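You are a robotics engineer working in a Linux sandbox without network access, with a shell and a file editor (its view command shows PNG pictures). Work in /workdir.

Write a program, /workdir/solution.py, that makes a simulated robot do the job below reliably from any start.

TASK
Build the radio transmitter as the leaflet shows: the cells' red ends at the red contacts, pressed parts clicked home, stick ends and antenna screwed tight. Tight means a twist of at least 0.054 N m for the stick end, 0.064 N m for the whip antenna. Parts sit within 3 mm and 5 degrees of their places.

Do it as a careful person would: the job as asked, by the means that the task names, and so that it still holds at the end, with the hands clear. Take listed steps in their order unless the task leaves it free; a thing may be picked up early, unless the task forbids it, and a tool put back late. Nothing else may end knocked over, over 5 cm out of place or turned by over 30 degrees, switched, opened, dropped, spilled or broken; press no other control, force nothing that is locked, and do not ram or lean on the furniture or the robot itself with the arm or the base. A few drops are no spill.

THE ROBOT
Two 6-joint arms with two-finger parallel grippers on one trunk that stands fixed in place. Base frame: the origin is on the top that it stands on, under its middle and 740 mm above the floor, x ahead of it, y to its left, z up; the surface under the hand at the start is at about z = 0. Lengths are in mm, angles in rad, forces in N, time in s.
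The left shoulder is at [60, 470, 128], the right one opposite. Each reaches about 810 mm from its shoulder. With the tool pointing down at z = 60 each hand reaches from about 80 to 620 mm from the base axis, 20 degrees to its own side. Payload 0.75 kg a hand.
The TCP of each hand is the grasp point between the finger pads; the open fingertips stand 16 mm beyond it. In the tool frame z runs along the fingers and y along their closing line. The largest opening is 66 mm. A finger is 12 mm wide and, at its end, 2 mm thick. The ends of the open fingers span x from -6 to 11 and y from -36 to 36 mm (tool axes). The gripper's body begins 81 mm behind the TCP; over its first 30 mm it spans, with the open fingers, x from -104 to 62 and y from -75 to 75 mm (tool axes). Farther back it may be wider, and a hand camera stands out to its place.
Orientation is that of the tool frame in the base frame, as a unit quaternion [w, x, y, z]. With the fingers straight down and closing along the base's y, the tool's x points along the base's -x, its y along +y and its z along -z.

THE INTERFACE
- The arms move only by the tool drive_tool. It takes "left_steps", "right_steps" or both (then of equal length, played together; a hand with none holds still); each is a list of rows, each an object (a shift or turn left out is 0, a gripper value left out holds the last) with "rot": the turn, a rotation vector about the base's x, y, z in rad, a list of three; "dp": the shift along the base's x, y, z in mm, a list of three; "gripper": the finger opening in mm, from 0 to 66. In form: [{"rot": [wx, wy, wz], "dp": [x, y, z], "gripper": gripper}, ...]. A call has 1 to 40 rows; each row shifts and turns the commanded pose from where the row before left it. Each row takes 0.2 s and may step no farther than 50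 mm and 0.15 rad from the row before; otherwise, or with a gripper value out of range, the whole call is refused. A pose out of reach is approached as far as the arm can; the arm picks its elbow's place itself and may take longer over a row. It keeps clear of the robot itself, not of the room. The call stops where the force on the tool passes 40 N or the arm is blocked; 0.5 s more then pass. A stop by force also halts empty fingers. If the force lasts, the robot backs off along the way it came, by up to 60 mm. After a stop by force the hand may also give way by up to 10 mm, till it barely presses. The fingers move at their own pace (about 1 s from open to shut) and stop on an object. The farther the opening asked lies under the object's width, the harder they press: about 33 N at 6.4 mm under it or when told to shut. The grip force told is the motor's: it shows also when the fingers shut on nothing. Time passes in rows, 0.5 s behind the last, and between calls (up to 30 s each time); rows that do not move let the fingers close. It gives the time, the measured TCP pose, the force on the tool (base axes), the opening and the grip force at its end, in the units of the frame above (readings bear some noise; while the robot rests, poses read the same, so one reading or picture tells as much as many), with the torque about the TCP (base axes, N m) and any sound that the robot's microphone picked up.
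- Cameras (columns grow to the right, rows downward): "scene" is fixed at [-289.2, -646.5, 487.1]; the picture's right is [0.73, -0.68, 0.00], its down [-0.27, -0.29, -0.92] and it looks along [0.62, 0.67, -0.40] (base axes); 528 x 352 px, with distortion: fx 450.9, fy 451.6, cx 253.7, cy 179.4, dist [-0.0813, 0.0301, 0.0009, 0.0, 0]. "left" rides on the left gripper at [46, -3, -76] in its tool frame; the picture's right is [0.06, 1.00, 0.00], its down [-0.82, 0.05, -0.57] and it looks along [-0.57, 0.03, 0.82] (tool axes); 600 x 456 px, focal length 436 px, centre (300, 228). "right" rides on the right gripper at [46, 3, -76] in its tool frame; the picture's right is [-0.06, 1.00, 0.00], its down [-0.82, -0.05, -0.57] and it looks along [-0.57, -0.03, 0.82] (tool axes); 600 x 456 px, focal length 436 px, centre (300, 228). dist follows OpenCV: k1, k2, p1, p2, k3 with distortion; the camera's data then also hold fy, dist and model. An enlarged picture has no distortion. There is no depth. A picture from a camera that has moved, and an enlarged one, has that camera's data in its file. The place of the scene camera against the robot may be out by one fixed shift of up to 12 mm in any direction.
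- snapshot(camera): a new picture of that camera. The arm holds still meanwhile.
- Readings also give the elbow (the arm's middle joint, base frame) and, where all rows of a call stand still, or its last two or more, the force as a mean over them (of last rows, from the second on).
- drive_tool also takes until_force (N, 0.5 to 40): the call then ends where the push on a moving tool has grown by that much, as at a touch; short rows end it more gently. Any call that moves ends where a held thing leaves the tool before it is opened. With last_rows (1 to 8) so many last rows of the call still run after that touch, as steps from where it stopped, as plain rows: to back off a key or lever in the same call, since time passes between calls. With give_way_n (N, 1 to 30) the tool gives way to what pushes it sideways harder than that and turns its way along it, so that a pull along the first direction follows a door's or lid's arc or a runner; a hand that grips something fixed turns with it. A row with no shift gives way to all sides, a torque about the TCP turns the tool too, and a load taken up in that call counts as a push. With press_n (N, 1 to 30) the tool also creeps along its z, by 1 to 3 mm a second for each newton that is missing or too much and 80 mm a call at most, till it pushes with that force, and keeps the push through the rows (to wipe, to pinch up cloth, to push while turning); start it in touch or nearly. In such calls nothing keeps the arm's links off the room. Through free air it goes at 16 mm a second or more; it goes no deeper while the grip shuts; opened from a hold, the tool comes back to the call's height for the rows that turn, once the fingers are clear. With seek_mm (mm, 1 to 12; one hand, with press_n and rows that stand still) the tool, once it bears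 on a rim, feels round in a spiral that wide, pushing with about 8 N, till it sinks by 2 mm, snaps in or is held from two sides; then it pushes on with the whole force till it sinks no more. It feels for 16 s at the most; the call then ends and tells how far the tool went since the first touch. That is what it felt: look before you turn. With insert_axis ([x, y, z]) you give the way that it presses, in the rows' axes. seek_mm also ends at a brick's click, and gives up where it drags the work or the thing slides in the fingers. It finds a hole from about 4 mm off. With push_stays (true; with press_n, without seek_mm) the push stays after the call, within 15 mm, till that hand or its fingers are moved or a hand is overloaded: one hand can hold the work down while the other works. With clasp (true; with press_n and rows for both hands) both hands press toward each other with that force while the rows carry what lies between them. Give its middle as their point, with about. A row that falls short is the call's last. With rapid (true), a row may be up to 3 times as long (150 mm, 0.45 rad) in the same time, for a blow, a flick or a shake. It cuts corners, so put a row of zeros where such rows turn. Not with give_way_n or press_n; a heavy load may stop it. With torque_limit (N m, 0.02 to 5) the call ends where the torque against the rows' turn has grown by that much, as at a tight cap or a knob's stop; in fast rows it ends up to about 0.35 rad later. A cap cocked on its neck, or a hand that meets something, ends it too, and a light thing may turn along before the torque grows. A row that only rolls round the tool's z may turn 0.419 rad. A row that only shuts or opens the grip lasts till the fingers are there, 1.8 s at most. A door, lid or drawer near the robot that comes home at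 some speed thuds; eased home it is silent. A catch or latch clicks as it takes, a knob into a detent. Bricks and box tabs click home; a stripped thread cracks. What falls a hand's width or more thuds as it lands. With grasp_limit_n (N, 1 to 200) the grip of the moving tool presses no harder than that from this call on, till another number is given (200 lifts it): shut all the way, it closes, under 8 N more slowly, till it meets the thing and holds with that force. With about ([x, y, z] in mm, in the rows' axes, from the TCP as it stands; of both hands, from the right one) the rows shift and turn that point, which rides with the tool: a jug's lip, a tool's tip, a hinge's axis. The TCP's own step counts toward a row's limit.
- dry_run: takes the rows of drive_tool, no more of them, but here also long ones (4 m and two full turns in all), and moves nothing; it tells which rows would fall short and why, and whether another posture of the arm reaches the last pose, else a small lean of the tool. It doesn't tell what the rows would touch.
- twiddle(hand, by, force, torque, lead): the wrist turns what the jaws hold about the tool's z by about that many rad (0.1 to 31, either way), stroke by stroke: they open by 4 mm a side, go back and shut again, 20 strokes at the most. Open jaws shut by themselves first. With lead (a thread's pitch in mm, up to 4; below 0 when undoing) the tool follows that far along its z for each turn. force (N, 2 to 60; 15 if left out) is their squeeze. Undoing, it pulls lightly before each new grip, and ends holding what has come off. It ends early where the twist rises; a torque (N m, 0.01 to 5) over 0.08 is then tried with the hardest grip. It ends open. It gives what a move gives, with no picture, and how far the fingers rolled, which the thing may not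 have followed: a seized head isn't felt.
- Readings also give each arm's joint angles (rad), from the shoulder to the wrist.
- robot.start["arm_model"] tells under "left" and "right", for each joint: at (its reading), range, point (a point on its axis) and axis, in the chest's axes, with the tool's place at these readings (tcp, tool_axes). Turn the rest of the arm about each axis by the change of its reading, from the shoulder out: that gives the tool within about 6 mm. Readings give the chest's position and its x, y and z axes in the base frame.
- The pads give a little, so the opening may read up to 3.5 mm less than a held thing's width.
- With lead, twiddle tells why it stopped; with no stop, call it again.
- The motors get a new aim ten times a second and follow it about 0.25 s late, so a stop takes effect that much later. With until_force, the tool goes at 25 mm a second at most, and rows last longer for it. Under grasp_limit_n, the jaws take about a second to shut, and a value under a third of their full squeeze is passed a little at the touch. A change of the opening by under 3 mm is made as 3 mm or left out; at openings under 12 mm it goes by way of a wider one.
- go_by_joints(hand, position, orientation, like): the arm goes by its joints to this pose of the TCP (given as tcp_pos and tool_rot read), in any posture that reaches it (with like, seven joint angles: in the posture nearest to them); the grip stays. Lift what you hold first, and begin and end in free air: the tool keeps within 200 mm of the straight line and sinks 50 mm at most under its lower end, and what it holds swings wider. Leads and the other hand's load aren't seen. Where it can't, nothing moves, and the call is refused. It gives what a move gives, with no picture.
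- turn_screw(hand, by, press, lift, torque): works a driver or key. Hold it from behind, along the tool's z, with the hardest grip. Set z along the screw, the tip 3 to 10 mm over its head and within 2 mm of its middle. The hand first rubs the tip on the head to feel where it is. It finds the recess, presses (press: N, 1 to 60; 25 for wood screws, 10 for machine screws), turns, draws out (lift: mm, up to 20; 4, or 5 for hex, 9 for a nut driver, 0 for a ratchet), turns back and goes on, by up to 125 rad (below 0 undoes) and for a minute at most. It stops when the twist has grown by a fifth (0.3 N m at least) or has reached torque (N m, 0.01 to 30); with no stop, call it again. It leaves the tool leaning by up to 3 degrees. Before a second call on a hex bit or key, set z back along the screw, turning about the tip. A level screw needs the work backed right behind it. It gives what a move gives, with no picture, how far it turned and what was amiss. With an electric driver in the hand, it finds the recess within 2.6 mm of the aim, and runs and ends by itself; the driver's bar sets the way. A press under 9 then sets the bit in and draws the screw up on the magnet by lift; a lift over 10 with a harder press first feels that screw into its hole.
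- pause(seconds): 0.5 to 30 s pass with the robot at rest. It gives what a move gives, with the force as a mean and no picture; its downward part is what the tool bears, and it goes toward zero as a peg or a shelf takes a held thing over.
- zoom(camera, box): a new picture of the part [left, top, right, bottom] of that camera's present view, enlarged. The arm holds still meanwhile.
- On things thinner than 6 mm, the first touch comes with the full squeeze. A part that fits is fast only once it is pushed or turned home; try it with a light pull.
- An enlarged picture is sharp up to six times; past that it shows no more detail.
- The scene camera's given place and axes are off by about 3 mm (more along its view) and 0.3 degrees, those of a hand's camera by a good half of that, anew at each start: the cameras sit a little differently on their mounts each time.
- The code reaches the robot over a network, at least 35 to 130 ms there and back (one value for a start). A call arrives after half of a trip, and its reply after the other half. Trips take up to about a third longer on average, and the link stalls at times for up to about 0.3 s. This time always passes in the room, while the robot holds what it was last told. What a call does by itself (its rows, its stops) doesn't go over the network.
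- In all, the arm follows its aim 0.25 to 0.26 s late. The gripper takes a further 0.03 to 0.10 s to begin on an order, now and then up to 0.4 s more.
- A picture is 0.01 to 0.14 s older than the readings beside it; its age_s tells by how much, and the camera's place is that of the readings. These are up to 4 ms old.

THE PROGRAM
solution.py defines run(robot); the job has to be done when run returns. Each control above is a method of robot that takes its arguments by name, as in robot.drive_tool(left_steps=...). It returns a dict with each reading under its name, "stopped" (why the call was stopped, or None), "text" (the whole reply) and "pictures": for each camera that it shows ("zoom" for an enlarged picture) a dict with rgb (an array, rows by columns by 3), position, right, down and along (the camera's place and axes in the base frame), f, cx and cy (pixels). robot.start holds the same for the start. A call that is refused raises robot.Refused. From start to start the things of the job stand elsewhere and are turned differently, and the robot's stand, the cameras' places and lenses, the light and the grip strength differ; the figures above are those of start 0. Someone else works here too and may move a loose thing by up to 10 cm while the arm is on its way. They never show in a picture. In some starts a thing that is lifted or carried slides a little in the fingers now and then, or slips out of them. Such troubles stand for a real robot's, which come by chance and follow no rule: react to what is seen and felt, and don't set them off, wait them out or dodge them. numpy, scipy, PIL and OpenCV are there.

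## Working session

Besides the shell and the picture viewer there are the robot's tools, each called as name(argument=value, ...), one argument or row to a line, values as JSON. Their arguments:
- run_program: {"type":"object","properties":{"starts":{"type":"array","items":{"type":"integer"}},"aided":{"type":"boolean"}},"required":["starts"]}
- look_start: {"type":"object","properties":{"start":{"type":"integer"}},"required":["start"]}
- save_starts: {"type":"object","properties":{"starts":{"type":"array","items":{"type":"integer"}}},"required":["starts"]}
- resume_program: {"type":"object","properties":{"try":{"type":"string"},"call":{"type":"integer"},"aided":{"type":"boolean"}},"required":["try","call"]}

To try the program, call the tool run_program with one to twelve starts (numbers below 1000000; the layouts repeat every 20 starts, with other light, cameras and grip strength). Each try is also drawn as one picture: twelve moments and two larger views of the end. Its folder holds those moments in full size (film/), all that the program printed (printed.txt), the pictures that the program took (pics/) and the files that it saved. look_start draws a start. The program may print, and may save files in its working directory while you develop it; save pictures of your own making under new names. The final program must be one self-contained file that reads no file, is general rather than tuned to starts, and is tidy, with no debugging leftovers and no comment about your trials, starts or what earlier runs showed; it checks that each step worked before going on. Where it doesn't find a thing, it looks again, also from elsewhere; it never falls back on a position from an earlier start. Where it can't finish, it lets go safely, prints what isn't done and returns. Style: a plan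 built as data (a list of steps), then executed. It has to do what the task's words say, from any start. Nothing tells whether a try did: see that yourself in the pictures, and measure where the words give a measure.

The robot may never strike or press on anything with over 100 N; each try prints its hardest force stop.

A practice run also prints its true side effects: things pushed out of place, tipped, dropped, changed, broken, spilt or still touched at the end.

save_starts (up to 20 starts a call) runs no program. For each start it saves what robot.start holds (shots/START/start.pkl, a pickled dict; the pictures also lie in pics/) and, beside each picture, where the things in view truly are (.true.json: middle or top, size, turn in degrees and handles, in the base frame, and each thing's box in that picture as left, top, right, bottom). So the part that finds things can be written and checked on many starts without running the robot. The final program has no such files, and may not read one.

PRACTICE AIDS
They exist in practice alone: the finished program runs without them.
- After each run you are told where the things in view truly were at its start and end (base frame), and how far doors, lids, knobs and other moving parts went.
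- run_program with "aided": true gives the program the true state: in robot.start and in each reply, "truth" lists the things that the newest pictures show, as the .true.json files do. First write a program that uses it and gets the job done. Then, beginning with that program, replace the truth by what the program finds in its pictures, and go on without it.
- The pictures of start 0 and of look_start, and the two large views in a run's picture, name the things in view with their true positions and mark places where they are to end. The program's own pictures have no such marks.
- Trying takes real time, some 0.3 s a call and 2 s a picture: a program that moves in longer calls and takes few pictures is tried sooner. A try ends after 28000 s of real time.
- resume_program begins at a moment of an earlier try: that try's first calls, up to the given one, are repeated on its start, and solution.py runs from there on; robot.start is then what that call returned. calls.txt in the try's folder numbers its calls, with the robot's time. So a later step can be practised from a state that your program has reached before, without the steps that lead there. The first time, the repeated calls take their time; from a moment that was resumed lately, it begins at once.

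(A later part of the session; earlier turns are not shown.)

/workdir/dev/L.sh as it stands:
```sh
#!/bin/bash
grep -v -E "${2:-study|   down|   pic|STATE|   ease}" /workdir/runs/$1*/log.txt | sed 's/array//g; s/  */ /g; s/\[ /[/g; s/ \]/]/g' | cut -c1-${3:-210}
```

```bash
cd /workdir/dev; cat work.py
```

```text
from bench import *

# ---------------------------------------------------------------- handling parts


def room(tool, width, points):
    """How far each finger can open beyond a width before it meets one of the points."""
    x, y, z = apply(inv(tool), points).T
    back = 16 - z
    if np.any((back > 88) & (x > -112) & (x < 70) & (np.abs(y) < 83)):
        return np.full(2, -10.0)
    near = (back > -1.5) & (np.abs(x - 3) < 7 + 0.25 * back)
    gap = np.abs(y) - width / 2 - 1.9 - 0.28 * np.maximum(back, 0)
    return np.array([gap[near & (side * y > width / 2 - 1)].min(initial=16.0) for side in (1, -1)])


def within(points, centre, radius):
    return points[np.linalg.norm(points[:, :2] - centre[:2], axis=1) < radius]


class Worker(Bench):
    def __init__(self, robot):
        super().__init__(robot)
        self.mounted, self.tall = [], {}

    def survey(self, arm):
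        super().survey(arm)
        for kind in (RED, BLUE, ANTENNA):
            if kind.side == arm.side and kind not in self.mounted:
                for _, at in kind.spots(arm.views, 1):
                    self.tall[kind] = apply(raised(at, 3), kind.points[::4])

    def obstacles(self, but=None):
        """Points on the case and on the tall parts that wait in the tray."""
        return np.vstack([apply(self.case, self.points[self.points[:, 2] > 25][::3])]
                         + [points for kind, points in self.tall.items() if kind is not but])

    def clutter(self, view, part):
        """Points on whatever the picture shows close round a part, taken to be as high as a tray's rim."""
        centre = part.place[:3, 3]
        grid = ground_grid(centre, part.kind.radius + 22, 0.7, 15.0)
        creases, clear = view.colours(grid, view.picture.creases())
        own = np.zeros(grid.shape[:2], np.uint8)
        for solid in part.solids:
            outline_ = (apply(part.place, solid.points)[:, :2] - grid[0, 0, :2]) / 0.7
            cv2.fillConvexPoly(own, cv2.convexHull(np.int32(outline_.round())), 1)
        points = grid[clear & (creases > 0.5) & (cv2.distanceTransform(1 - own, cv2.DIST_L2, 5) * 0.7 > 2.6)]
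        return np.vstack([points + Z, points - 4 * Z])

    def inspect(self, arm, kinds, guess):
        """Takes a close look from above at a place where a part may be, lying in one of these ways."""
        centre = apply(guess, kinds[0].corners.mean(0))
        goal = arm.gaze(centre, 175 + kinds[0].radius * 0.6, spare=(0, 50, 100))
        if goal is None:
            return None
        arm.travel(goal, opening=66)
        view = View(arm, kinds[0].box(guess, 18))
        view.blinds.append((CASE_BOX, inv(view.eye) @ self.case))
        fits = []
        for kind in kinds:
            starts = [at for _, at in kind.spots([view], 2)] + [guess] * (kind is kinds[0])
            for at, tilt in product(starts, (0.5, 5)):
                found = kind.fit(view, at, 3, spread((6, 6, 3), (tilt, tilt, 10)))
                fits.append(((found.share - 0.012 * tilt) * min(found.count / 40, 1), kind, found))
        score, kind, found = max(fits, key=lambda f: f[0])
        note("inspect", kind.name, kind.axle, guess[:3, 3], np.array([f[0] for f in fits]), found.count, found.place[:3, 3], rotvec(found.place[:3, :3]) * 57.3)  # dev
        save_overlay(view, kind.solids, found, "inspect")  # dev
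        if score < kind.proof:
            return None
        part = Part(kind, found.place, found.hold)
        part.around = np.vstack([self.clutter(view, part), within(self.obstacles(kind), centre, 220)])
        return part

    def locate(self, arm, kinds):
        """Finds a part that lies in one of these ways; the table is looked over anew if it isn't where it was."""
        for attempt in range(3):
            if attempt or not arm.views:
                self.survey(arm)
            candidates = []
            for kind in kinds:
                found = [(score, at) for score, at in kind.spots(arm.views, 10) if not len(within(arm.gone, at[:3, 3], 8))]
                candidates += [(score / kind.likeness, kind, at) for score, at in found[:2 + attempt] if score > 0.7 * found[0][0]]
            note("candidates", [(round(s, 2), k.axle, at[:2, 3].round()) for s, k, at in candidates])  # dev
            for _, kind, at in sorted(candidates, key=lambda c: -c[0]):
                part = self.inspect(arm, [kind] + [other for other in kinds if other is not kind], at)
                if part:
                    return part
        raise Trouble("the %s is not to be seen" % kinds[0].name)

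    def grasps(self, arm, part):
        """The ways to take a part where it lies: (score, grasp, width), the best first."""
        options = []
        for grasp, width in part.kind.grasps():
            take = part.place @ grasp
            gap = min(room(take, width, part.around).min(), 70 - width)
            score = min(arm.comfort(take), arm.comfort(raised(take, 35))) + 0.02 * min(gap, 8) + 0.1 * min(gap - 3, 0) \
                - 0.2 * abs(grasp[2, 0]) - 0.004 * norm(apply(grasp, (3 - part.kind.beyond, 0, 16))[:2])
            options.append((score, grasp, width))
        return sorted(options, key=lambda o: -o[0])

    def choose(self, arm, part, seat):
        """The best grasp for taking a part straight to its seat: (score, grasp, width, the seat's turn that suits)."""
        kind, best = part.kind, (-np.inf,)
        points = within(self.points, seat[:3, 3], 130)
        probes = [(15, y, 40) for y in (-70, -50, -30, 30, 50, 70)]
        for ease, grasp, width in self.grasps(arm, part)[:40]:
            for turn in kind.turns():
                at = seat @ turn @ grasp
                put = self.case @ at
                gap = room(at, width, points).min()
                in_sight = (np.abs(apply(at, probes)[:, :2]) < (92, 70)).all(1).mean()
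                score = ease + min(arm.comfort(put), arm.comfort(raised(put, kind.entry + 30))) - 0.25 \
                    + 0.05 * in_sight + 0.1 * (kind is PLATE and at[1, 0] > 0) + 0.015 * min(gap, 5) - (gap < 2)
                best = max(best, (score, grasp, width, seat @ turn), key=lambda b: b[0])
        note("choose", best[0], best[2], best[1][:3, 3], best[1][:3, 0], best[3][:3, 0], "pick alone", self.grasps(arm, part)[0][0])  # dev
        return best

    def pick(self, arm, part, grasp, width):
        kind = part.kind
        gaps = np.clip(room(part.place @ grasp, width, part.around) / 2 + 0.4, 1.2, min(7, (66 - width) / 2))
        opening, aside = width + gaps.sum(), pose(Y * (gaps[0] - gaps[1]) / 2)
        arm.travel(raised(part.place @ grasp @ aside, 32), opening=max(opening, min(66, width + 14)))
        view = View(arm, kind.box(part.place, 6))
        found = kind.fit(view, part.place, 2.5, loosen(part.hold, 0.7, 0.3))
        note("hover", gaps, found.share, found.count, offset(part.place, found.place) * DEG, found.place[:3, 3], rotvec(found.place[:3, :3]) * 57.3)  # dev
        save_overlay(view, part.solids, found, "hover")  # dev
        if found.share < 0.5:
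            raise Trouble("the %s has moved" % kind.name)
        part.place = found.place
        if arm.width > opening + 1.5:
            arm.grip(opening)
        if not arm.descend(part.place @ grasp @ aside, (22, 13, 7, 3, 0) if gaps.min() < 4 else (15, 5, 0)):
            arm.shift(30 * Z)
            raise Trouble("the fingers met something beside the %s" % kind.name)
        part.in_hand = inv(arm.tool) @ part.place
        part.in_hand[1, 3] -= apply(part.in_hand, grasp[:3, 3])[1]
        arm.grip(0)
        note("gripped", arm.width, width, arm.force)  # dev
        if not -4.5 < arm.width - width < 1.5:
            arm.grip(opening)
            arm.shift(30 * Z)
            raise Trouble("the fingers missed the %s" % kind.name)
        arm.held, part.width = part, width
        arm.gone = np.vstack([arm.gone, apply(part.place, kind.points)])
        self.tall.pop(kind, None)
        arm.shift(22 * Z, pace=6)

    def set_down(self, arm, place, floor=None):
        """Carries the held part to a bare place, lowers it till it touches and lets go."""
        part = arm.held
        goal = place @ inv(part.in_hand)
        arm.travel(raised(goal, 22), floor)
        arm.descend(goal, (14, 9))
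        arm.shift(-14 * Z, pace=1.5, until_force=4)
        note("set down", offset(goal, arm.tool) * DEG, arm.force, arm.reply["stopped"])  # dev
        part.place = arm.tool @ part.in_hand
        arm.let_go(part.width + 12)

    def bare_spot(self, arm, part, grasp, width, rest, suits=lambda place: 0.0):
        """A place on the bare table near a part, where it can lie as `rest`, in the direction that suits best."""
        kind, space = part.kind, self.open_space()
        from_case = np.linalg.norm(np.maximum(np.abs(apply(inv(self.case), TABLE)[..., :2]) - (94, 66), 0), axis=-1)
        distance = np.linalg.norm(TABLE[..., :2] - part.place[:2, 3], axis=-1)
        reach = np.linalg.norm(TABLE[..., :2] - SHOULDER[arm.side][:2], axis=-1)
        worth = np.minimum(np.minimum(space, from_case - 20), kind.radius + 28) - 0.04 * distance - 0.06 * np.abs(reach - 330)
        worth[TABLE[..., 0] > 400] = -np.inf
        points, best = self.obstacles(kind), (-np.inf,)
        for k in np.argsort(-worth[::6, ::6], axis=None)[:16]:
            for yaw in ROUND:
                place = flat(*TABLE[::6, ::6].reshape(-1, 3)[k, :2], 0, yaw) @ rest
                score = 0.01 * worth[::6, ::6].flat[k] + min(arm.comfort(place @ grasp), arm.comfort(raised(place @ grasp, 40))) \
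                    + suits(place) - (room(place @ grasp, width, points).min() < 8)
                best = max(best, (score, place), key=lambda b: b[0])
        note("spot", best[0], best[1][:3, 3])  # dev
        return best[1]

    def put_aside(self, arm):
        """Sets what the hand holds down: a small part on the bare table, a big one where it came from."""
        part = arm.held
        place = part.place
        if part.kind.radius < 60:
            place = self.bare_spot(arm, part, inv(part.in_hand), part.width, part.kind.rest)
        self.set_down(arm, place)

    def restage(self, arm, part, grasp, width, place, kinds):
        """Moves a part to a place from where it can be taken better, and finds it there again."""
        self.pick(arm, part, grasp, width)
        self.set_down(arm, place)
        middle = apply(part.place, part.corners.mean(0))
        part = self.inspect(arm, kinds, flat(*middle[:2], 0, heading(part.place[:3, 0])))
        if part is None:
            raise Trouble("the %s is not where it was put" % kinds[0].name)
        return part

    def measure(self, arm):
        """Sees how the held part sits between the fingers."""
        part, arm.held = arm.held, None
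        guess = arm.tool @ part.in_hand
        view = View(arm, part.kind.box(guess, 4))
        arm.held = part
        found = view.fit(part.solids, guess, 2.5, in_axes(spread((2, 1, 1.2), (2, 3, 2)), arm.tool), 5)
        if found.share < 0.6:
            slid = [arm.tool @ pose((3, 0, 14 + drop), rot(Y * turn)) @ pose((-3, 0, -14)) @ part.in_hand
                    for drop in (0, 4) for turn in (0, -0.15, 0.15, -0.35, 0.35)]
            found = max([found] + [view.fit(part.solids, at, 4, in_axes(spread((3, 1, 3), (2, 6, 2)), arm.tool), 5) for at in slid],
                        key=lambda f: f.share + 0.08 * (f is found))
        note("in hand", found.share, found.count, offset(part.in_hand, inv(arm.tool) @ found.place) * DEG, (inv(arm.tool) @ found.place)[:3, 3], arm.width)  # dev
        save_overlay(view, part.solids, found, "hand")  # dev
        if found.share < 0.4:
            raise Trouble("the %s can't be made out between the fingers" % part.kind.name)
        part.in_hand = inv(arm.tool) @ found.place

    def sight(self, arm, blinds=()):
        """Puts the case's place right by a picture from where the hand is."""
        view, fits = View(arm), []
        for doubt in 2, 5, 10:
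            fits.append(view.fit(self.solids, self.case, doubt, spread((doubt, doubt, 0.7), (0.25, 0.25, doubt / 3)), 5, blinds))
            if fits[-1].share > 0.65:
                break
        found = max(fits, key=lambda f: f.share)
        note("sight", np.array([f.share for f in fits]), found.count, offset(self.case, found.place) * DEG)  # dev
        save_overlay(view, self.solids, found, "case")  # dev
        if found.share < (0.45 if found.count > 50 else 0.7) or found.count < 12:
            raise Trouble("the case is not where it was")
        self.case = found.place

    def aim(self, arm, seat):
        """The tool's pose that puts the held part on its seat."""
        part = arm.held
        place, now = self.case @ seat, arm.tool @ part.in_hand
        if not part.kind.period:
            place = pose(place[:3, 3], swing(now[:3, 2], place[:3, 2]) @ now[:3, :3])
        return place @ inv(part.in_hand)

    def present(self, arm, seat):
        """Carries the held part to its seat and lowers it till it just enters."""
        kind = arm.held.kind
        arm.travel(raised(self.case @ seat @ inv(arm.held.in_hand), kind.entry + 28))
        self.measure(arm)
        self.sight(arm)
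        arm.descend(self.aim(arm, seat), kind.entry + np.array([20, 12, 6]))
        self.measure(arm)
        self.sight(arm)
        goal = self.aim(arm, seat)
        for height in 3.5, 2.6, 1.8, 1.2, 0.7:
            if not arm.descend(goal, [kind.entry + height], False) or (height < 3 and norm(offset(arm.tool, goal)[:2]) < 0.5):
                break
        arm.descend(goal, kind.entry - np.array([0.5, 2.5]), False)
        return goal

    def hole_end(self, arm, part):
        """Looks at a lying stick end from both ends, for its height and to turn its frame's x toward the hole."""
        disc = ground_grid((0, 0), 3.5, 0.25, 0.0)
        face = disc[np.linalg.norm(disc, axis=-1) < 3.5][None, :, ::-1] + (10, 0, 6)
        rays, views = [(apply(part.place, 6 * Z), Z)], []
        for turn in part.kind.turns():
            place = part.place @ turn
            goal = arm.gaze(place[:3, 3], 225, heading(place[:3, 0]) + np.array([0, -0.3, 0.3]), (0, 0.1), (0, 40))
            if goal is not None:
                arm.travel(goal)
                view = View(arm, part.kind.box(place, 10))
                found = part.kind.fit(view, place, 2, part.hold)
                save_overlay(view, part.solids, found, "end")  # dev
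                if found.share > 0.4:
                    middle = apply(found.place, 6 * Z)
                    rays.append((middle, unit(view.eye[:3, 3] - middle)))
                    views.append((turn, view, middle))
        if not views:
            raise Trouble("the stick end has moved")
        across = [np.eye(3) - np.outer(way, way) for _, way in rays]
        middle = np.linalg.solve(sum(across), sum(a @ point for a, (point, _) in zip(across, rays)))
        part.place[:3, 3] = *middle[:2], max(middle[2] - 6, 0)
        marks = []
        for turn, view, seen in views:
            eye = view.eye[:3, 3]
            seen = eye + (seen - eye) * (eye[2] - middle[2]) / (eye[2] - seen[2])
            light = np.log(view.colours(apply(pose(seen - 6 * Z, (part.place @ turn)[:3, :3]), face))[0].mean(-1) + 12)
            marks.append((float(light.std()), turn))
        note("ends", [round(m[0], 3) for m in marks], part.place[:3, 3], heading(part.place[:3, 0]) * 57.3)  # dev
        marks.append((0.045 * (len(views) == 1), views[0][0] @ part.kind.turns()[1]))
        part.place = part.place @ max(marks, key=lambda m: m[0])[1]

    def stand_up(self, arm, part):
        """Sets a lying stick end on its open end, or first where the hand has the room for that."""
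        self.hole_end(arm, part)
        grasp, points = pinch((0, 0, 4.2), grip_turn(0, 0.58)), self.obstacles()
        gap, ease = room(part.place @ grasp, 12, part.around).min(), min(arm.comfort(raised(part.place @ grasp, h)) for h in (0, 35))
        note("lean grasp", gap, ease)  # dev
        if gap < 4 or ease < 0.03:
            _, plain, width = self.grasps(arm, part)[0]
            place = self.bare_spot(arm, part, plain, width, np.eye(4),
                                   lambda at: arm.comfort(at @ grasp) - (room(at @ grasp, 12, points).min() < 8))
            return self.restage(arm, part, plain, width, place, [LYING_STICK, STICK])
        place = self.bare_spot(arm, part, grasp, 12, pose(10.9 * Z, rot(Y * 1.4)) @ pose(-6 * Z),
                               lambda at: arm.comfort(pose(at[:3, 3] + 30 * Z, grip_turn(math.pi))))
        return self.restage(arm, part, grasp, 12, place, [STICK, LYING_STICK])

    def ease(self, places, seats):
        """For places of the case (x, y, yaw), how far inside its arm's reach the worst of the seats lies, in mm."""
        margins = []
        for side, seat in seats:
            at = places[:, 0] + 1j * places[:, 1] + complex(*seat[:2, 3]) * np.exp(1j * places[:, 2]) - complex(*SHOULDER[side][:2])
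            margins += [564 - np.abs(at), (LIMITS[1, 0] - np.abs(np.angle(at))) * np.abs(at), 410 - at.real - SHOULDER[side][0]]
        return np.min(margins, axis=0)

    def move_case(self, seats):
        """Sets the case where the arms reach all of the seats well."""
        places = np.stack(np.meshgrid(np.arange(200, 330, 5.0), np.arange(-90, 70, 5.0), np.radians(np.arange(0, 360, 10))), -1).reshape(-1, 3)
        border = np.array([complex(x, y) for x in np.linspace(-94, 94, 25) for y in np.linspace(-66, 66, 19)])
        under = (places[:, :1] + 1j * places[:, 1:2] + border * np.exp(1j * places[:, 2:]) - complex(*TABLE[0, 0, :2])) / 3
        space = self.open_space()[under.imag.round().astype(int), np.maximum(under.real.round().astype(int), 0)].min(1)
        worth = np.minimum(self.ease(places, seats), 30) + 0.5 * np.minimum(space, 15) - 200 * (space < 4)
        x, y, yaw = places[worth.argmax()]
        goal = flat(x, y, self.case[2, 3], yaw)
        note("case goal", x, y, yaw * 57.3, worth.max(), space[worth.argmax()])  # dev
        kind = Kind("case", self.solids, None, 2 * math.pi, BOSS_GRIPS if PLATE in self.mounted else WALL_GRIPS, 0)
        options = [(min(arm.comfort(raised(at @ grasp, h)) for at in (self.case, goal) for h in (0, 40)) - 0.2 * abs(grasp[2, 0])
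                    - 0.002 * abs(grasp[0, 3]) - 0.2 * bool(arm.held), arm, grasp, width)
                   for arm in self.arms for grasp, width in kind.grasps()]
        score, arm, grasp, width = max(options, key=lambda o: o[0])
        note("case grasp", score, arm.side, grasp[:3, 3], grasp[:3, 0])  # dev
        if self.use(arm).held:
            self.put_aside(arm)
        part = Part(kind, self.case, spread(1.5, 0.5))
        part.around = self.points[:0]
        self.pick(arm, part, grasp, width)
        self.set_down(arm, goal, 32)
        self.case = part.place
        return arm
```

```bash
cd /workdir/dev; cat job.py; cat mk.sh; cat sheet.py
```

```text
from work import *

# ---------------------------------------------------------------- building

ROLL_RANGE = 2.7  # the wrist screws from minus this to plus this


class Builder(Worker):
    """The plan's actions. Each checks its work and raises Trouble if that is amiss."""

    def learn(self, side):
        arm = self.arms[side == "right"]
        self.study_case(arm, [(1.5, 0.5), (-1.5, 0.5), (0, 0.1), (2.4, 0.1), (-2.4, 0.1)])
        self.survey(arm)

    def settle_case(self):
        """Has the case where the arms reach all of its seats."""
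        seats = [(step.details["kind"].side, step.details["seat"]) for step in PLAN if "seat" in step.details]
        for attempt in range(4):
            ease = self.ease(np.array([[*self.case[:2, 3], heading(self.case[:3, 0])]]), seats)[0]
            note("case ease", ease, self.case[:3, 3], heading(self.case[:3, 0]) * 57.3)  # dev
            if ease > 10:
                return
            mover = self.move_case(seats)
            for arm in mover, self.other(mover):
                if not arm.held:
                    self.study_case(arm, [(1.1, 0.1), (-1.1, 0.1)])
        raise Trouble("the case can't be brought within reach")

    def fetch(self, kind, seat):
        """Gets a part into the hand so that it can go to its seat. Gives the arm."""
        arm = self.use(self.arms[kind.side == "right"])
        if arm.held:
            return arm
        kinds = [kind] + [LYING_STICK] * (kind is STICK)
        part = self.locate(arm, kinds)
        for attempt in range(5):
            if part.kind is LYING_STICK:
                part = self.stand_up(arm, part)
                continue
            score, grasp, width, turned_seat = self.choose(arm, part, seat)
            alone, easy, easy_width = self.grasps(arm, part)[0]
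            if score > alone - 0.25 or attempt > 2:
                part.seat = turned_seat
                self.pick(arm, part, grasp, width)
                return arm
            part = self.restage(arm, part, easy, easy_width, self.bare_spot(arm, part, easy, easy_width, kind.rest), kinds)
        raise Trouble("the %s can't be taken the right way" % kind.name)

    def insert(self, arm, force):
        """Brings the held part to its seat and pushes it in. Gives how far above its place it ends."""
        part = arm.held
        entered = max(3.5, part.kind.entry * 0.55)
        for attempt in range(2):
            arm.heard = []
            height = arm.press(self.present(arm, part.seat)[2, 3], entered, force)
            note("pressed", height, arm.heard)  # dev
            if height < entered or arm.heard:
                return height
            arm.shift((part.kind.entry + 25) * Z, pace=5)
        raise Trouble("the %s doesn't enter its seat" % part.kind.name)

    def click_in(self, kind, seat):
        arm = self.fetch(kind, seat)
        for attempt in range(2):
            arm.press(arm.tool[2, 3], 4, 40) if attempt else self.insert(arm, 34)
            if any("snap" in sound or "click" in sound for sound in arm.heard):
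                return self.leave(arm)
        arm.let_go(arm.held.width + 6)
        raise Trouble("the %s doesn't click home" % kind.name)

    def lay_in(self, kind, seat):
        arm = self.fetch(kind, seat)
        self.insert(arm, 12)
        self.leave(arm)

    def screw_on(self, kind, seat, torque):
        """Screws stroke by stroke. The squeeze is set so that the fingers slip well before the thread could strip."""
        arm = self.fetch(kind, seat)
        part, idle, turned = arm.held, [], 0.0
        self.insert(arm, 7)
        arm.floor = max(arm.floor, seat[2, 3] + part.corners[:, 2].max() + 18)
        for stroke in range(9):
            self.regrip(arm, part, 25 if turned < 26 else 33)
            lead = arm.lean(4)
            while arm.read[5] < ROLL_RANGE - 0.3:
                angle = min(1.05 if turned > 12 else 1.8, ROLL_RANGE - arm.read[5])
                met, turned = arm.twist(angle, lead), turned + angle
                note("   twist", turned, met, arm.tool[:3, 3], arm.force, arm.width)  # dev
                if turned < 10:
                    idle.append(met)
                elif met - np.median(idle) > torque and arm.torque() - np.median(idle) > 1.4 * torque:
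                    note("tight", turned, np.median(idle), arm.torque())  # dev
                    return self.leave(arm)
            arm.lean(-4)
        arm.let_go(part.width + 10)
        raise Trouble("the %s doesn't get tight" % kind.name)

    def regrip(self, arm, part, squeeze):
        """Lets go of a part on its thread, winds the wrist back, sees where the case has crept to, and grips anew."""

        def grasp():
            point, turn = apply(self.case @ part.seat, 5 * Z), grip_turn(0)
            roll = backward(arm.side, pinch(point, turn))[5] - arm.bias[5]
            return pinch(point, turn @ rot(Z * (-ROLL_RANGE - roll)))

        arm.let_go(part.width + 9, 24)
        arm.move(raised(grasp(), 24), opening=part.width + 24)
        self.sight(arm, [(part.solids, self.case @ part.seat)])
        arm.grip(part.width + 10)
        if not arm.descend(grasp(), (14, 7, 3, 0)):
            raise Trouble("the fingers met something beside the %s" % part.kind.name)
        arm.grip(0, squeeze)
        note("regrip", arm.width, offset(grasp(), arm.tool) * DEG)  # dev
        if abs(arm.width - part.width) > 3:
            arm.grip(part.width + 10)
            raise Trouble("the fingers missed the %s" % part.kind.name)
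        part.in_hand, arm.held = inv(arm.tool) @ self.case @ part.seat, part

    def leave(self, arm):
        """Lets go of a part in its seat and sees that it sits there."""
        part = arm.held
        kind, seat = part.kind, part.seat
        arm.let_go(part.width + 6)
        self.sight(arm, [(kind.solids, self.case @ seat)])
        view = View(arm, kind.box(self.case @ seat, 10))
        found = view.fit(kind.solids, self.case @ seat, 2, spread((2, 2, 1), 2), 5, [(self.solids, self.case)])
        miss = offset(seat, inv(self.case) @ found.place)
        note("set", found.share, found.count, miss * DEG)  # dev
        save_overlay(view, kind.solids, found, "set")  # dev
        if found.share < 0.45 or norm(miss[:3]) > 3 or norm(miss[3:5]) > math.radians(5):
            raise Trouble("the %s doesn't sit right" % kind.name)
        self.mounted.append(kind)
        self.solids = self.solids[len(CASE_FLOOR) * (kind is PLATE):] + [solid.moved(seat) for solid in kind.solids]
        self.points = np.vstack([self.points, apply(seat, kind.points)])

    def regroup(self, thorough):
        """After a trouble: gets the hand clear and takes stock. A held part is kept unless it is to be thorough."""
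        arm = self.busy
        arm.move(raised(arm.tool, max(0.0, arm.floor + arm.lowest(arm.tool) - arm.tool[2, 3])), pace=15)
        if arm.held and arm.held.seat is None:
            self.put_aside(arm)
        if arm.held:
            self.use(self.other(arm))
        else:
            self.find_case(arm)
        for arm in self.arms:
            if arm.held and thorough:
                self.put_aside(self.use(arm))
        if self.left.views and self.right.views:
            self.settle_case()

    def withdraw(self):
        for arm in sorted(self.arms, key=lambda a: a is not self.busy):
            if arm.held:
                self.put_aside(arm)
            self.park(arm)


# ---------------------------------------------------------------- the plan


class Step:
    def __init__(self, name, action, **details):
        self.name, self.action, self.details = name, action, details


PLAN = [
    Step("look round with the left hand", Builder.learn, side="left"),
    Step("look round with the right hand", Builder.learn, side="right"),
    Step("set the case within reach", Builder.settle_case),
    Step("first cell", Builder.click_in, kind=CELL, seat=flat(-42, -38, 10.3)),
    Step("second cell", Builder.click_in, kind=CELL, seat=flat(42, -38, 10.3)),
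    Step("radio module", Builder.click_in, kind=MODULE, seat=flat(0, 16, 6.5)),
    Step("red gimbal", Builder.lay_in, kind=RED, seat=flat(-50, 20, 6.5)),
    Step("blue gimbal", Builder.lay_in, kind=BLUE, seat=flat(50, 20, 6.5)),
    Step("face plate", Builder.click_in, kind=PLATE, seat=flat(0, 0, 30)),
    Step("screen", Builder.click_in, kind=SCREEN, seat=flat(0, -36, 33.1)),
    Step("first trim knob", Builder.click_in, kind=KNOB, seat=flat(-74, 54, 35)),
    Step("second trim knob", Builder.click_in, kind=KNOB, seat=flat(74, 54, 35)),
    Step("first stick end", Builder.screw_on, kind=STICK, seat=flat(-50, 20, 42.1), torque=0.054),
    Step("second stick end", Builder.screw_on, kind=STICK, seat=flat(50, 20, 42.1), torque=0.054),
    Step("whip antenna", Builder.screw_on, kind=ANTENNA, seat=flat(0, 54, 35.1), torque=0.064),
]
TRIES = 4


def carry_out(builder, step):
    """Does one step of the plan, again after a trouble. False if it can't be done."""
    for attempt in range(TRIES):
        try:
            if attempt:
                builder.regroup(thorough=attempt > 1)
            step.action(builder, **step.details)
            return True
        except (Trouble, builder.left.robot.Refused) as trouble:
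            print("%s: %s" % (step.name, trouble))
            note("TROUBLE", step.name, trouble)  # dev
    return False


def run(robot):
    robot = Counted(robot); LOG.append(open("log.txt", "w")); t0, c0 = time.time(), time.process_time()  # dev
    builder = Builder(robot)
    todo = list(PLAN)
    if RESUME: builder, more = load_state(robot, RESUME); todo = PLAN[more["n"]:]  # dev
    while todo:
        note("=====", todo[0].name, "real", round(time.time() - t0), "cpu", round(time.process_time() - c0), "sim", robot.t); dump_state(builder, len(PLAN) - len(todo), n=len(PLAN) - len(todo))  # dev
        if not carry_out(builder, todo[0]):
            break
        todo.pop(0)
    try:
        builder.withdraw()
    except (Trouble, robot.Refused) as trouble:
        print("clearing the hands: %s" % trouble)
    print("not done: " + ", ".join(step.name for step in todo) if todo else "the transmitter is built")
    note("===== end real", round(time.time() - t0), "cpu", round(time.process_time() - c0), "sim", robot.t)  # dev
#!/bin/bash
# joins modules into solution.py
cd /workdir/dev; cat "$@" | grep -v -E '^from (geom|fit|kin|arm|shapes|find|bench|parts|job|work) import' > ../solution.py
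import sys,glob,cv2,numpy as np
from ut import grid
d=sys.argv[1]; n=int(sys.argv[2]); sc=float(sys.argv[3]); ims=[]
for k in sys.argv[4:]:
    for f in sorted(glob.glob(f'{d}/o{int(k):03d}_*.jpg') if k.isdigit() else glob.glob(f'{d}/{k}')):
        im=cv2.resize(cv2.imread(f),None,fx=sc,fy=sc,interpolation=cv2.INTER_AREA); cv2.putText(im,f.split('/')[-1][:-4],(4,14),0,.5,(0,0,255),1); ims.append(im)
cv2.imwrite('/workdir/pics/a.png',grid(ims,n))
```

```bash
cd /workdir; dev/L.sh 030 "study|   down|   pic|   ease|   press|   twist" 200 | head -220
```

```text
===== look round with the left hand real 0 cpu 0 sim 0
STATE 0 call 0
case? left 0.42 0.78 324 [264.73 17.82 9.98] 84.31
===== look round with the right hand real 52 cpu 1 sim 44.3
STATE 1 call 25
case? right 0.38 0.78 325 [273.22 13.28 -2.82] 84.58
===== set the case within reach real 93 cpu 3 sim 89.8
STATE 2 call 50
case ease -44.67 [275.35 36.78 -0.03] 85.15
case goal 260.0 -20.0 90.01 24.96 18.0
case grasp 0.19 left [-3. -64.5 35.] [1. 0. 0.]
case? left 0.41 0.8 332 [280.94 38.78 0.16] 85.85
hover [7. 7.] 0.62 265 [-0.68 -0.41 -0.15 0.06 0.04 -0.07] [280.26 38.36 0.] [0.08 -0.02 85.77]
gripped 2.6 3 [-2.3 5.3 4.5]
 SAID left stopped in row 8 (left hand): the force on the tool changed by as much as was asked; the commanded pose now lies on the row's line, as far along as th
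set down [-0.44 0.75 0.39 0.24 -0.02 0.44] [-2.8 3.9 -3.] stopped in row 8 (left hand): the force on the tool changed by as much as was asked; the commanded pose now lies on the row's line, as far alo
case? left 0.5 0.84 347 [259.99 -18.99 0.92] 90.16
case? right 0.47 0.78 331 [254.36 -20.87 0.95] 89.57
case? right 0.47 0.81 347 [254.42 -20.84 0.93] 89.59
case ease 14.38 [254.02 -20.93 -0.01] 89.59
===== first cell real 148 cpu 6 sim 150.4
STATE 3 call 86
candidates [(0.86, 9, ([174., -305.])), (0.83, 9, ([175., -176.]))]
inspect cell 9 [173.76 -305.12 3.] [0.98 0.94 0.08 0.08 0.98 0.93] 100 [172.59 -307.2 -1.49] [0. 0. -81.78]
choose -0.44 17.7 [3. -0. 20.] [1. 0. 0.] [1. 0. 0.] pick alone -0.48
hover [7. 1.2] 0.88 155 [0.2 0.87 0.68 0.79 0.11 -0.17] [172.79 -306.33 -0.81] [0.57 0.66 -81.95]
gripped 16.6 17.7 [0.6 2. 5.]
in hand 0.77 136 [-0.57 -0.55 -0.74 -0.21 -0.57 0.48] [-3.82 -0.54 19.42] 16.6
sight [0.82] 314 [0.14 -0.32 0.08 -0.07 0.06 -0.01]
in hand 0.71 127 [0.07 -0.14 -0.2 0.01 -0.1 0.33] [-3.74 -0.68 19.22] 16.6
sight [0.82] 329 [-0. 0.38 0.08 0.02 0.02 -0.04]
 SAID right heard: snap
pressed 0.13 ['snap']
sight [0.85] 367 [0.16 0.23 -0.43 0.07 -0.01 0.06]
set 0.75 158 [-0.24 -0.01 0.43 -0.38 -1.51 -0.3]
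===== second cell real 216 cpu 9 sim 200.6
STATE 4 call 131
candidates [(0.83, 9, ([175., -176.]))]
inspect cell 9 [175.26 -176.12 3.] [0.98 0.94 0.02 0.01 0.98 0.93] 106 [174.18 -174.13 -1.31] [-0.03 0.03 76.63]
choose -0.48 17.7 [-3. 0. 20.] [-1. 0. 0.] [1. 0. 0.] pick alone -0.51
hover [7. 1.2] 1.0 147 [0.19 0.76 0.15 0.13 -0.03 -0.11] [174.37 -173.38 -1.17] [0.06 -0.08 76.52]
gripped 16.6 17.7 [0.6 0.6 4.9]
in hand 0.79 88 [-0.4 -0.57 -0.76 0.02 -1.62 0.52] [-3.66 -0.58 18.69] 16.6
sight [0.77] 265 [0.14 -0.41 0.07 0.02 -0.03 -0.06]
in hand 0.76 86 [0.22 0.14 -0.48 0.8 1.29 0.24] [-3.44 -0.44 18.21] 16.6
sight [0.66] 254 [-0.13 -0.11 0.06 0.01 0.01 -0.]
 SAID right heard: snap
pressed 0.3 ['snap']
sight [0.76] 319 [-0. 0.53 -0.33 -0.02 -0.01 0.09]
set 0.56 100 [-0.06 0. 0.67 0.11 -0.59 -0.74]
===== radio module real 279 cpu 11 sim 248.7
STATE 5 call 177
case? left 0.49 0.82 339 [260.35 -19.08 0.13] 90.12
candidates [(0.75, 0.0, ([230., 198.]))]
inspect radio module 0.0 [229.64 198.21 3.] [0.99 0.94 0.28 0.24 0.99 0.94] 126 [228.8 198.88 4.] [0.03 0. 121.5]
choose 0.36 26.1 [0. -3. 23.5] [-0. 1. 0.] [1. 0. 0.] pick alone 0.36
hover [7. 5.46] 1.0 185 [0.43 -0.04 0.13 -0.01 0.06 -0.06] [229.23 198.84 4.12] [0.09 0.05 121.45]
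gripped 24.8 26.1 [0.7 -0.9 4.5]
in hand 0.78 172 [-0.26 -0.77 -1.24 0.09 0.16 0.06] [1.94 -0.7 22.22] 24.8
sight [0.75] 402 [-0.39 0.05 -0.66 -0.02 -0.09 0.04]
in hand 0.9 192 [0.05 -0.11 0.01 0.35 0.31 0.1] [1.99 -0.81 22.23] 24.8
sight [0.88] 346 [-0.03 0.1 0.18 -0.02 -0.03 -0.03]
 SAID left heard: snap
pressed -1.46 ['snap']
sight [0.8] 422 [-0.24 1.8 0.04 -0.01 -0.02 -0.78]
set 0.9 147 [0.05 -0.22 -0.99 0.76 -0.13 -0.41]
===== red gimbal real 342 cpu 14 sim 299.7
STATE 6 call 224
case? right 0.47 0.77 308 [254.48 -19.05 0.62] 88.97
candidates [(0.6, 0.0, ([402., -191.]))]
inspect red gimbal 0.0 [401.81 -190.68 3.] [0.88 0.82 0.27 0.19 0.52 0.45] 232 [400.58 -191.47 4.8] [-0.06 0.14 0.51]
choose -0.14 45.8 [-3. -0. 27.] [1. 0. 0.] [1. 0. 0.] pick alone -0.17
hover [7. 1.2] 0.73 312 [-0.09 -0.26 0.11 -0.13 -0.41 -0.03] [400.5 -191.73 4.9] [-0.19 -0.26 0.47]
gripped 44.9 45.8 [-0.9 -0.5 4.5]
in hand 0.75 372 [0.33 -0.64 -1.04 0.38 0.12 -0.05] [3.18 -0.47 25.37] 44.9
sight [0.56 0.51 0.51] 208 [-0.56 0.25 -1. 0.06 0.11 -0.15]
in hand 0.65 315 [-0.04 -0.06 -0.06 0.13 -0.15 0.1] [3.14 -0.53 25.31] 44.9
sight [0.66] 211 [-0.03 -0.01 0.55 -0.01 0.01 -0.08]
pressed -0.69 []
sight [0.52 0.52 0.41] 175 [-0.19 0.05 -0.5 0.05 0.05 0.07]
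set 0.78 347 [-0.22 -0.65 -0.59 -0.14 -0.74 -0.13]
===== blue gimbal real 413 cpu 16 sim 361.4
STATE 7 call 270
candidates [(0.51, 0.0, ([327., -320.]))]
inspect blue gimbal 0.0 [327.14 -320.4 3.] [0.86 0.81 0.19 0.14 0.86 0.81] 236 [324.99 -322.6 5.] [-0.02 0.08 50.86]
choose 0.33 45.8 [-0. 6.87 25.76] [0. -0.97 0.25] [-1. 0. 0.] pick alone 0.33
hover [7. 7.] 0.82 314 [-0.34 0.52 -0.24 -0.04 -0.12 -0.05] [324.65 -322.08 4.76] [-0.11 -0.02 50.82]
gripped 44.9 45.8 [1.7 1.9 5.1]
in hand 0.66 345 [1.26 -0.41 -1.87 -0.19 0.46 0.37] [1.35 -0.41 24.6] 44.9
sight [0.69] 209 [0.42 -0.21 0.3 -0.06 -0.11 0.02]
in hand 0.59 306 [-0.34 -0.12 0.07 0.28 -0.6 -0.13] [1.01 -0.52 24.66] 44.9
sight [0.77] 338 [-0.16 -0. -0.08 0.01 -0.15 0.12]
pressed 0.51 []
sight [0.82] 438 [-0.04 2.11 0.09 -0.01 0.02 -0.1]
set 0.64 318 [-0.27 0.22 -0.64 0.13 -0.11 -0.05]
===== face plate real 482 cpu 18 sim 412.6
STATE 8 call 313
case? left 0.5 0.69 341 [259.74 -15.37 -0.53] 89.31
candidates [(0.49, 0.0, ([303., 311.]))]
inspect face plate 0.0 [302.69 310.89 11.] [0.96 0.9 0.42 0.37 0.96 0.9] 348 [304.34 308.88 13.87] [-0.16 0.04 -72.79]
choose 0.44 24 [0. 0. 22.] [-0. 1. 0.] [1. 0. 0.] pick alone 0.34
hover [7. 7.] 0.87 220 [0.37 0.08 -0.52 0.04 -0.07 -0.04] [304.71 308.96 13.35] [-0.08 -0. -72.83]
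gripped 23.1 24 [2.4 -0.3 5.7]
in hand 0.8 205 [0.5 -0.79 -0.62 0.29 -0.27 0.] [0.82 -0.75 20.37] 23.1
sight [0.78] 181 [-0.18 -0.08 -0.17 0. 0.05 0.36]
in hand 0.81 207 [0.01 -0.01 0.01 0.02 -0. 0.03] [0.83 -0.76 20.38] 23.1
sight [0.73] 180 [-0.33 0.03 0.18 -0. 0.07 0.05]
 SAID left heard: snap
pressed -0.09 ['snap']
sight [0.78] 184 [-0.02 0.26 0.13 -0.01 0.03 -0.09]
set 0.73 164 [0.24 -0.01 0.54 -0.26 0.04 -0.14]
===== screen real 553 cpu 20 sim 470.7
STATE 9 call 359
candidates [(0.65, 0.0, ([182., 320.])), (0.45, 0.0, ([348., 353.]))]
inspect screen 0.0 [181.87 319.62 3.] [0.99 0.93 0.33 0.26 0.99 0.93] 191 [182.31 318.53 5.11] [-0. 0.04 107.17]
choose 0.43 58 [0. -3. 21.5] [-0. 1. 0.] [1. 0. 0.] pick alone 0.36
hover [4. 4.] 0.99 289 [0.66 0.13 -0.37 -0.07 0.29 0.] [182.97 318.66 4.75] [0.21 0.3 107.18]
gripped 56.8 58 [-0.1 0.4 5.3]
in hand 0.86 319 [0.15 -0.64 -0.77 -0.06 3.12 0.02] [2.53 -0.71 20.18] 56.8
sight [1.] 120 [0.07 -0.02 0.27 -0. -0. -0.13]
in hand 0.87 317 [0.1 0.01 -0.1 0.03 0.7 0.01] [2.64 -0.7 20.08] 56.8
sight [0.97] 118 [-0.2 0.1 0.21 0. -0.01 -0.01]
 SAID left heard: snap
pressed -0.98 ['snap']
sight [0.9] 174 [-0.26 1.74 0. -0.03 0.03 0.23]
set 0.64 204 [0.41 1.02 1.14 4.24 0.56 -1.02]
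===== first trim knob real 606 cpu 22 sim 517.2
STATE 10 call 405
case? right 0.65 0.92 195 [253.3 -13.84 0.72] 89.47
candidates [(0.94, 0.0, ([244., -256.])), (0.9, 0.0, ([441., -350.]))]
inspect trim knob 0.0 [244.22 -255.63 3.] [0.81 0.77 0.81 0.76] 145 [244.65 -255.39 4.95] [-0.02 0.04 0.39]
choose 0.35 17 [6.34 -2.63 18.76] [-0.9 0.37 0.25] [-0.38 -0.92 0.] pick alone 0.36
hover [5.68 7.] 0.76 191 [-0.37 -0.02 0.35 -0.09 -0.28 2.15] [244.29 -255.41 5.29] [-0.11 -0.24 2.54]
gripped 15.1 17 [-1.8 -0.5 1.3]
in hand 0.62 140 [-1.82 -0.37 -1.71 -0.17 -0.32 0.05] [0.43 -0.38 17.61] 15.1
sight [0.84] 140 [-0.37 0.08 -0.19 0.04 -0. 0.1]
in hand 0.65 148 [0.06 -0.12 -0.11 0.43 0.03 0.19] [0.5 -0.5 17.5] 15.1
sight [0.66] 65 [-0.07 -0.02 -0.24 0.01 0.01 -0.01]
 SAID right heard: snap
pressed -0.02 ['snap']
sight [0.67] 74 [0.68 0.24 -0.32 0.03 -0. -0.19]
set 0.7 169 [0.41 0.56 0.03 -0.05 0.39 0.13]
===== second trim knob real 656 cpu 23 sim 562.5
STATE 11 call 449
candidates [(0.9, 0.0, ([441., -350.])), (0.71, 0.0, ([397., -338.]))]
inspect trim knob 0.0 [441. -350.37 3.] [0.9 0.84 0.41 0.36 0.91 0.83] 124 [439.84 -349.46 4.81] [0.09 0.07 -0.98]
choose -0.81 17 [-6.34 2.63 18.76] [0.9 -0.37 0.25] [0. 1. 0.] pick alone -0.75
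hover [3.71 1.2] 0.7 175 [-0.04 0.04 0.03 -0.13 -0.08 -3.19] [439.8 -349.42 4.84] [-0.04 -0.02 -4.16]
gripped 15.9 17 [1.5 1. 5.2]
in hand 0.64 181 [0.99 -0.54 -0.24 0.28 -0.58 0.16] [2.94 -0.48 20.6] 15.9
sight [0.74] 101 [-0.36 -0.46 0.35 0.02 -0.06 0.02]
in hand 0.67 187 [-0.09 -0.08 -0.01 0.26 -0.36 0.22] [2.85 -0.56 20.59] 15.9
sight [0.91] 182 [0.16 -0.02 -0.37 -0.02 0.03 -0.12]
 SAID right heard: snap
pressed 0.45 ['snap']
sight [0.82] 122 [-0.59 -0.29 -0.02 0.01 0.01 0.39]
set 0.63 160 [0.29 -0.43 -0.05 0.02 0.37 -0.]
===== first stick end real 725 cpu 25 sim 615.1
STATE 12 call 492
candidates [(0.99, 0.0, ([330., -181.])), (0.81, 0.0, ([402., -338.])), (1.04, 6, ([344., -226.])), (0.81, 6, ([497., 14.]))]
inspect stick end 6 [344.49 -226.29 3.] [0.88 0.83 0.53 0.47 0.88 0.83 0.46 0.4 0.23 0.18] 100 [345.31 -222.45 3.] [0. 0. 63.14]
ends [0.019, 0.158] [345.03 -222.51 5.49] 63.14
lean grasp -0.13 -0.14
spot 0.68 [348. -414. 0.]
hover [7. 7.] 0.86 100 [1.6 -0.59 0. 0. 0. -0.12] [346.63 -223.11 5.49] [-0. -0. -117.]
gripped 19.1 20 [-0.3 -0.9 3.3]
 SAID right stopped in row 9 (right hand): the force on the tool changed by as much as was asked; the commanded pose now lies on the row's line, as far along as t
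set down [0.71 -0.83 -0.9 -0.15 0.22 -0.13] [0.3 0.5 1.9] stopped in row 9 (right hand): the force on the tool changed by as much as was asked; the commanded pose now lies on the row's line, as far al
inspect stick end 6 [348.65 -414.87 0.] [0.95 0.9 0.93 0.87 0.94 0.88 0.4 0.38 0.04 0.03] 100 [350.56 -415.31 3.] [0. 0. 67.6]
ends [0.383, 0.01] [350.06 -415.36 0.] 67.6
lean grasp -1.97 0.18
spot 0.74 [330. -414. 0.]
hover [7. 7.] 0.82 100 [0.41 -0.06 0. 0. 0. 0.13] [350.46 -415.42 0.] [0. 0. 67.73]
gripped 19.2 20 [1.2 -0.2 5.]
 SAID right stopped in row 9 (right hand): the force on the tool changed by as much as was asked; the commanded pose now lies on the row's line, as far along as t
set down [0.81 -1.34 -0.22 -0.18 -0.18 -0.26] [-1.8 0.1 3.7] stopped in row 9 (right hand): the force on the tool changed by as much as was asked; the commanded pose now lies on the row's line, as far
inspect stick end 6 [330.83 -415.37 0.] [0.92 0.86 0.02 -0.04 0.91 0.86 0.44 0.38 0.07 0.03] 100 [330.39 -415.62 3.] [0. 0. 157.46]
ends [0.016, 0.304] [330.59 -415.66 0.11] 157.46
lean grasp 16.0 0.19
spot 0.74 [332.26 -408.54 9.88]
hover [7. 7.] 0.74 100 [0.64 -0.28 0. 0. 0. -0.64] [331.24 -415.94 0.11] [0. 0. -23.2]
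gripped 10.5 12 [-0.6 -1.9 1.7]
 SAID right stopped in row 7 (right hand): the force on the tool changed by as much as was asked; the commanded pose now lies on the row's line, as far along as t
set down [0.43 -1.17 0.65 0.24 0.31 0.07] [0.4 -1.4 2.] stopped in row 7 (right hand): the force on the tool changed by as much as was asked; the commanded pose now lies on the row's line, as far alon
inspect stick end 0.0 [330.36 -415.11 0.] [0.67 0.64 0.06 0.03 0.68 0.66 0. -0.05 0.01 -0.05] 87 [328.13 -417.03 0.31] [-0. -0. -113.97]
TROUBLE first stick end the stick end is not where it was put
case? right 0.63 0.94 199 [252.98 -14.58 0.82] 89.77
case ease 11.7 [252.98 -14.58 0.82] 89.77
candidates [(0.99, 0.0, ([330., -181.])), (0.81, 0.0, ([402., -338.])), (0.81, 6, ([497., 14.])), (0.73, 6, ([403., -156.]))]
inspect stick end 0.0 [329.52 -180.54 3.] [0.95 0.9 0.05 0.03 0.96 0.91 0.02 -0.04 0.02 -0.03] 132 [330.49 -179.7 4.5] [0.05 -0.01 -1.56]
choose 0.39 12 [3. 0. 23.] [-1. 0. 0.] [-0.38 -0.92 0.] pick alone 0.35
hover [7. 7.] 0.72 164 [-0.19 -0.17 0.46 0.07 -0.1 -0.43] [330.3 -179.87 4.96] [0.12 -0.11 -1.99]
gripped 11.2 12 [2. 0.9 5.5]
in hand 0.66 80 [-0.94 -0.6 0.18 1.16 -0.18 -0.] [2.42 -0.57 22.97] 11.2
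sight [0.79] 250 [-0.02 0.24 -0.51 -0. 0.06 -0.16]
in hand 0.69 86 [-0.02 -0.06 0.27 -0.08 0.49 -0.09] [2.41 -0.63 23.24] 11.2
sight [0.63 0.63 0.62] 169 [0. 0.3 -0.04 -0.02 0.03 0.03]
pressed 0.21 []
sight [0.81] 227 [-0.42 0.69 -0.33 0.03 -0. -0.06]
regrip 10.8 [-0.44 -0.35 -1.14 1.26 -0.6 0.12]
sight [0.85] 243 [0.05 -0.1 -0.14 0.02 0.02 0.03]
regrip 10.8 [-0.44 -0.02 -0.75 1.59 -0.93 0.19]
sight [0.86] 241 [-0.1 0.14 0.03 -0.01 0.01 -0.14]
regrip 10.8 [0.41 -0.32 -0.42 0.53 -0.28 -0.34]
sight [0.85] 235 [-0.14 0.05 0.09 -0. -0.01 -0.04]
regrip 10.7 [0.5 0.41 -1.21 1.44 -0.98 -0.31]
tight 20.43 0.01 0.11
sight [0.58 0.61 0.61] 160 [0.37 -1.64 0.07 -0.03 0.02 0.19]
set 0.65 81 [-0.45 0.3 -0.12 -0.14 -0.1 0.03]
===== second stick end real 1092 cpu 33 sim 919.6
STATE 13 call 687
candidates [(0.81, 0.0, ([402., -338.])), (0.61, 0.0, ([516., -13.])), (0.81, 6, ([497., 14.])), (0.73, 6, ([403., -156.]))]
inspect stick end 0.0 [402.26 -337.87 3.] [0.4 0.44 0.33 0.28 0.45 0.39 0.03 -0.02 -0.01 -0.06] 47 [400.86 -339.37 3.] [-0.02 -0.02 -0.91]
inspect stick end 0.0 [402.72 -155.65 3.] [-0.01 -0.06 -0.01 -0.06 -0.01 -0.06 0.28 0.22 0.19 0.16] 34 [382.44 -154.48 3.05] [0.02 -0.02 0.08]
candidates [(0.88, 0.0, ([329., -417.])), (0.8, 0.0, ([402., -340.])), (0.68, 0.0, ([517., -14.])), (0.83, 6, ([498., 13.])), (0.72, 6, ([460., -162.])), (0.67, 6, ([401., -333.]))]
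inspect stick end 0.0 [328.62 -416.51 3.] [0.73 0.65 0.16 0.09 0.75 0.69 0.05 -0.01 -0.01 -0.06] 79 [328.23 -417.02 2.42] [0.02 0.05 -0.4]
choose 0.31 12 [1.15 -2.77 23.] [-0.38 0.92 0.] [-0. -1. 0.] pick alone 0.35
hover [7. 7.] 0.54 107 [-0.15 0.78 -0.77 -0.18 -0.22 -0.13] [328.08 -416.25 1.65] [-0.17 -0.17 -0.53]
gripped 10.5 12 [1.2 0.1 3.6]
in hand 0.74 73 [-0.12 -0.56 0.6 0.51 -0.52 0.02] [2.25 -0.53 23.49] 10.5
```

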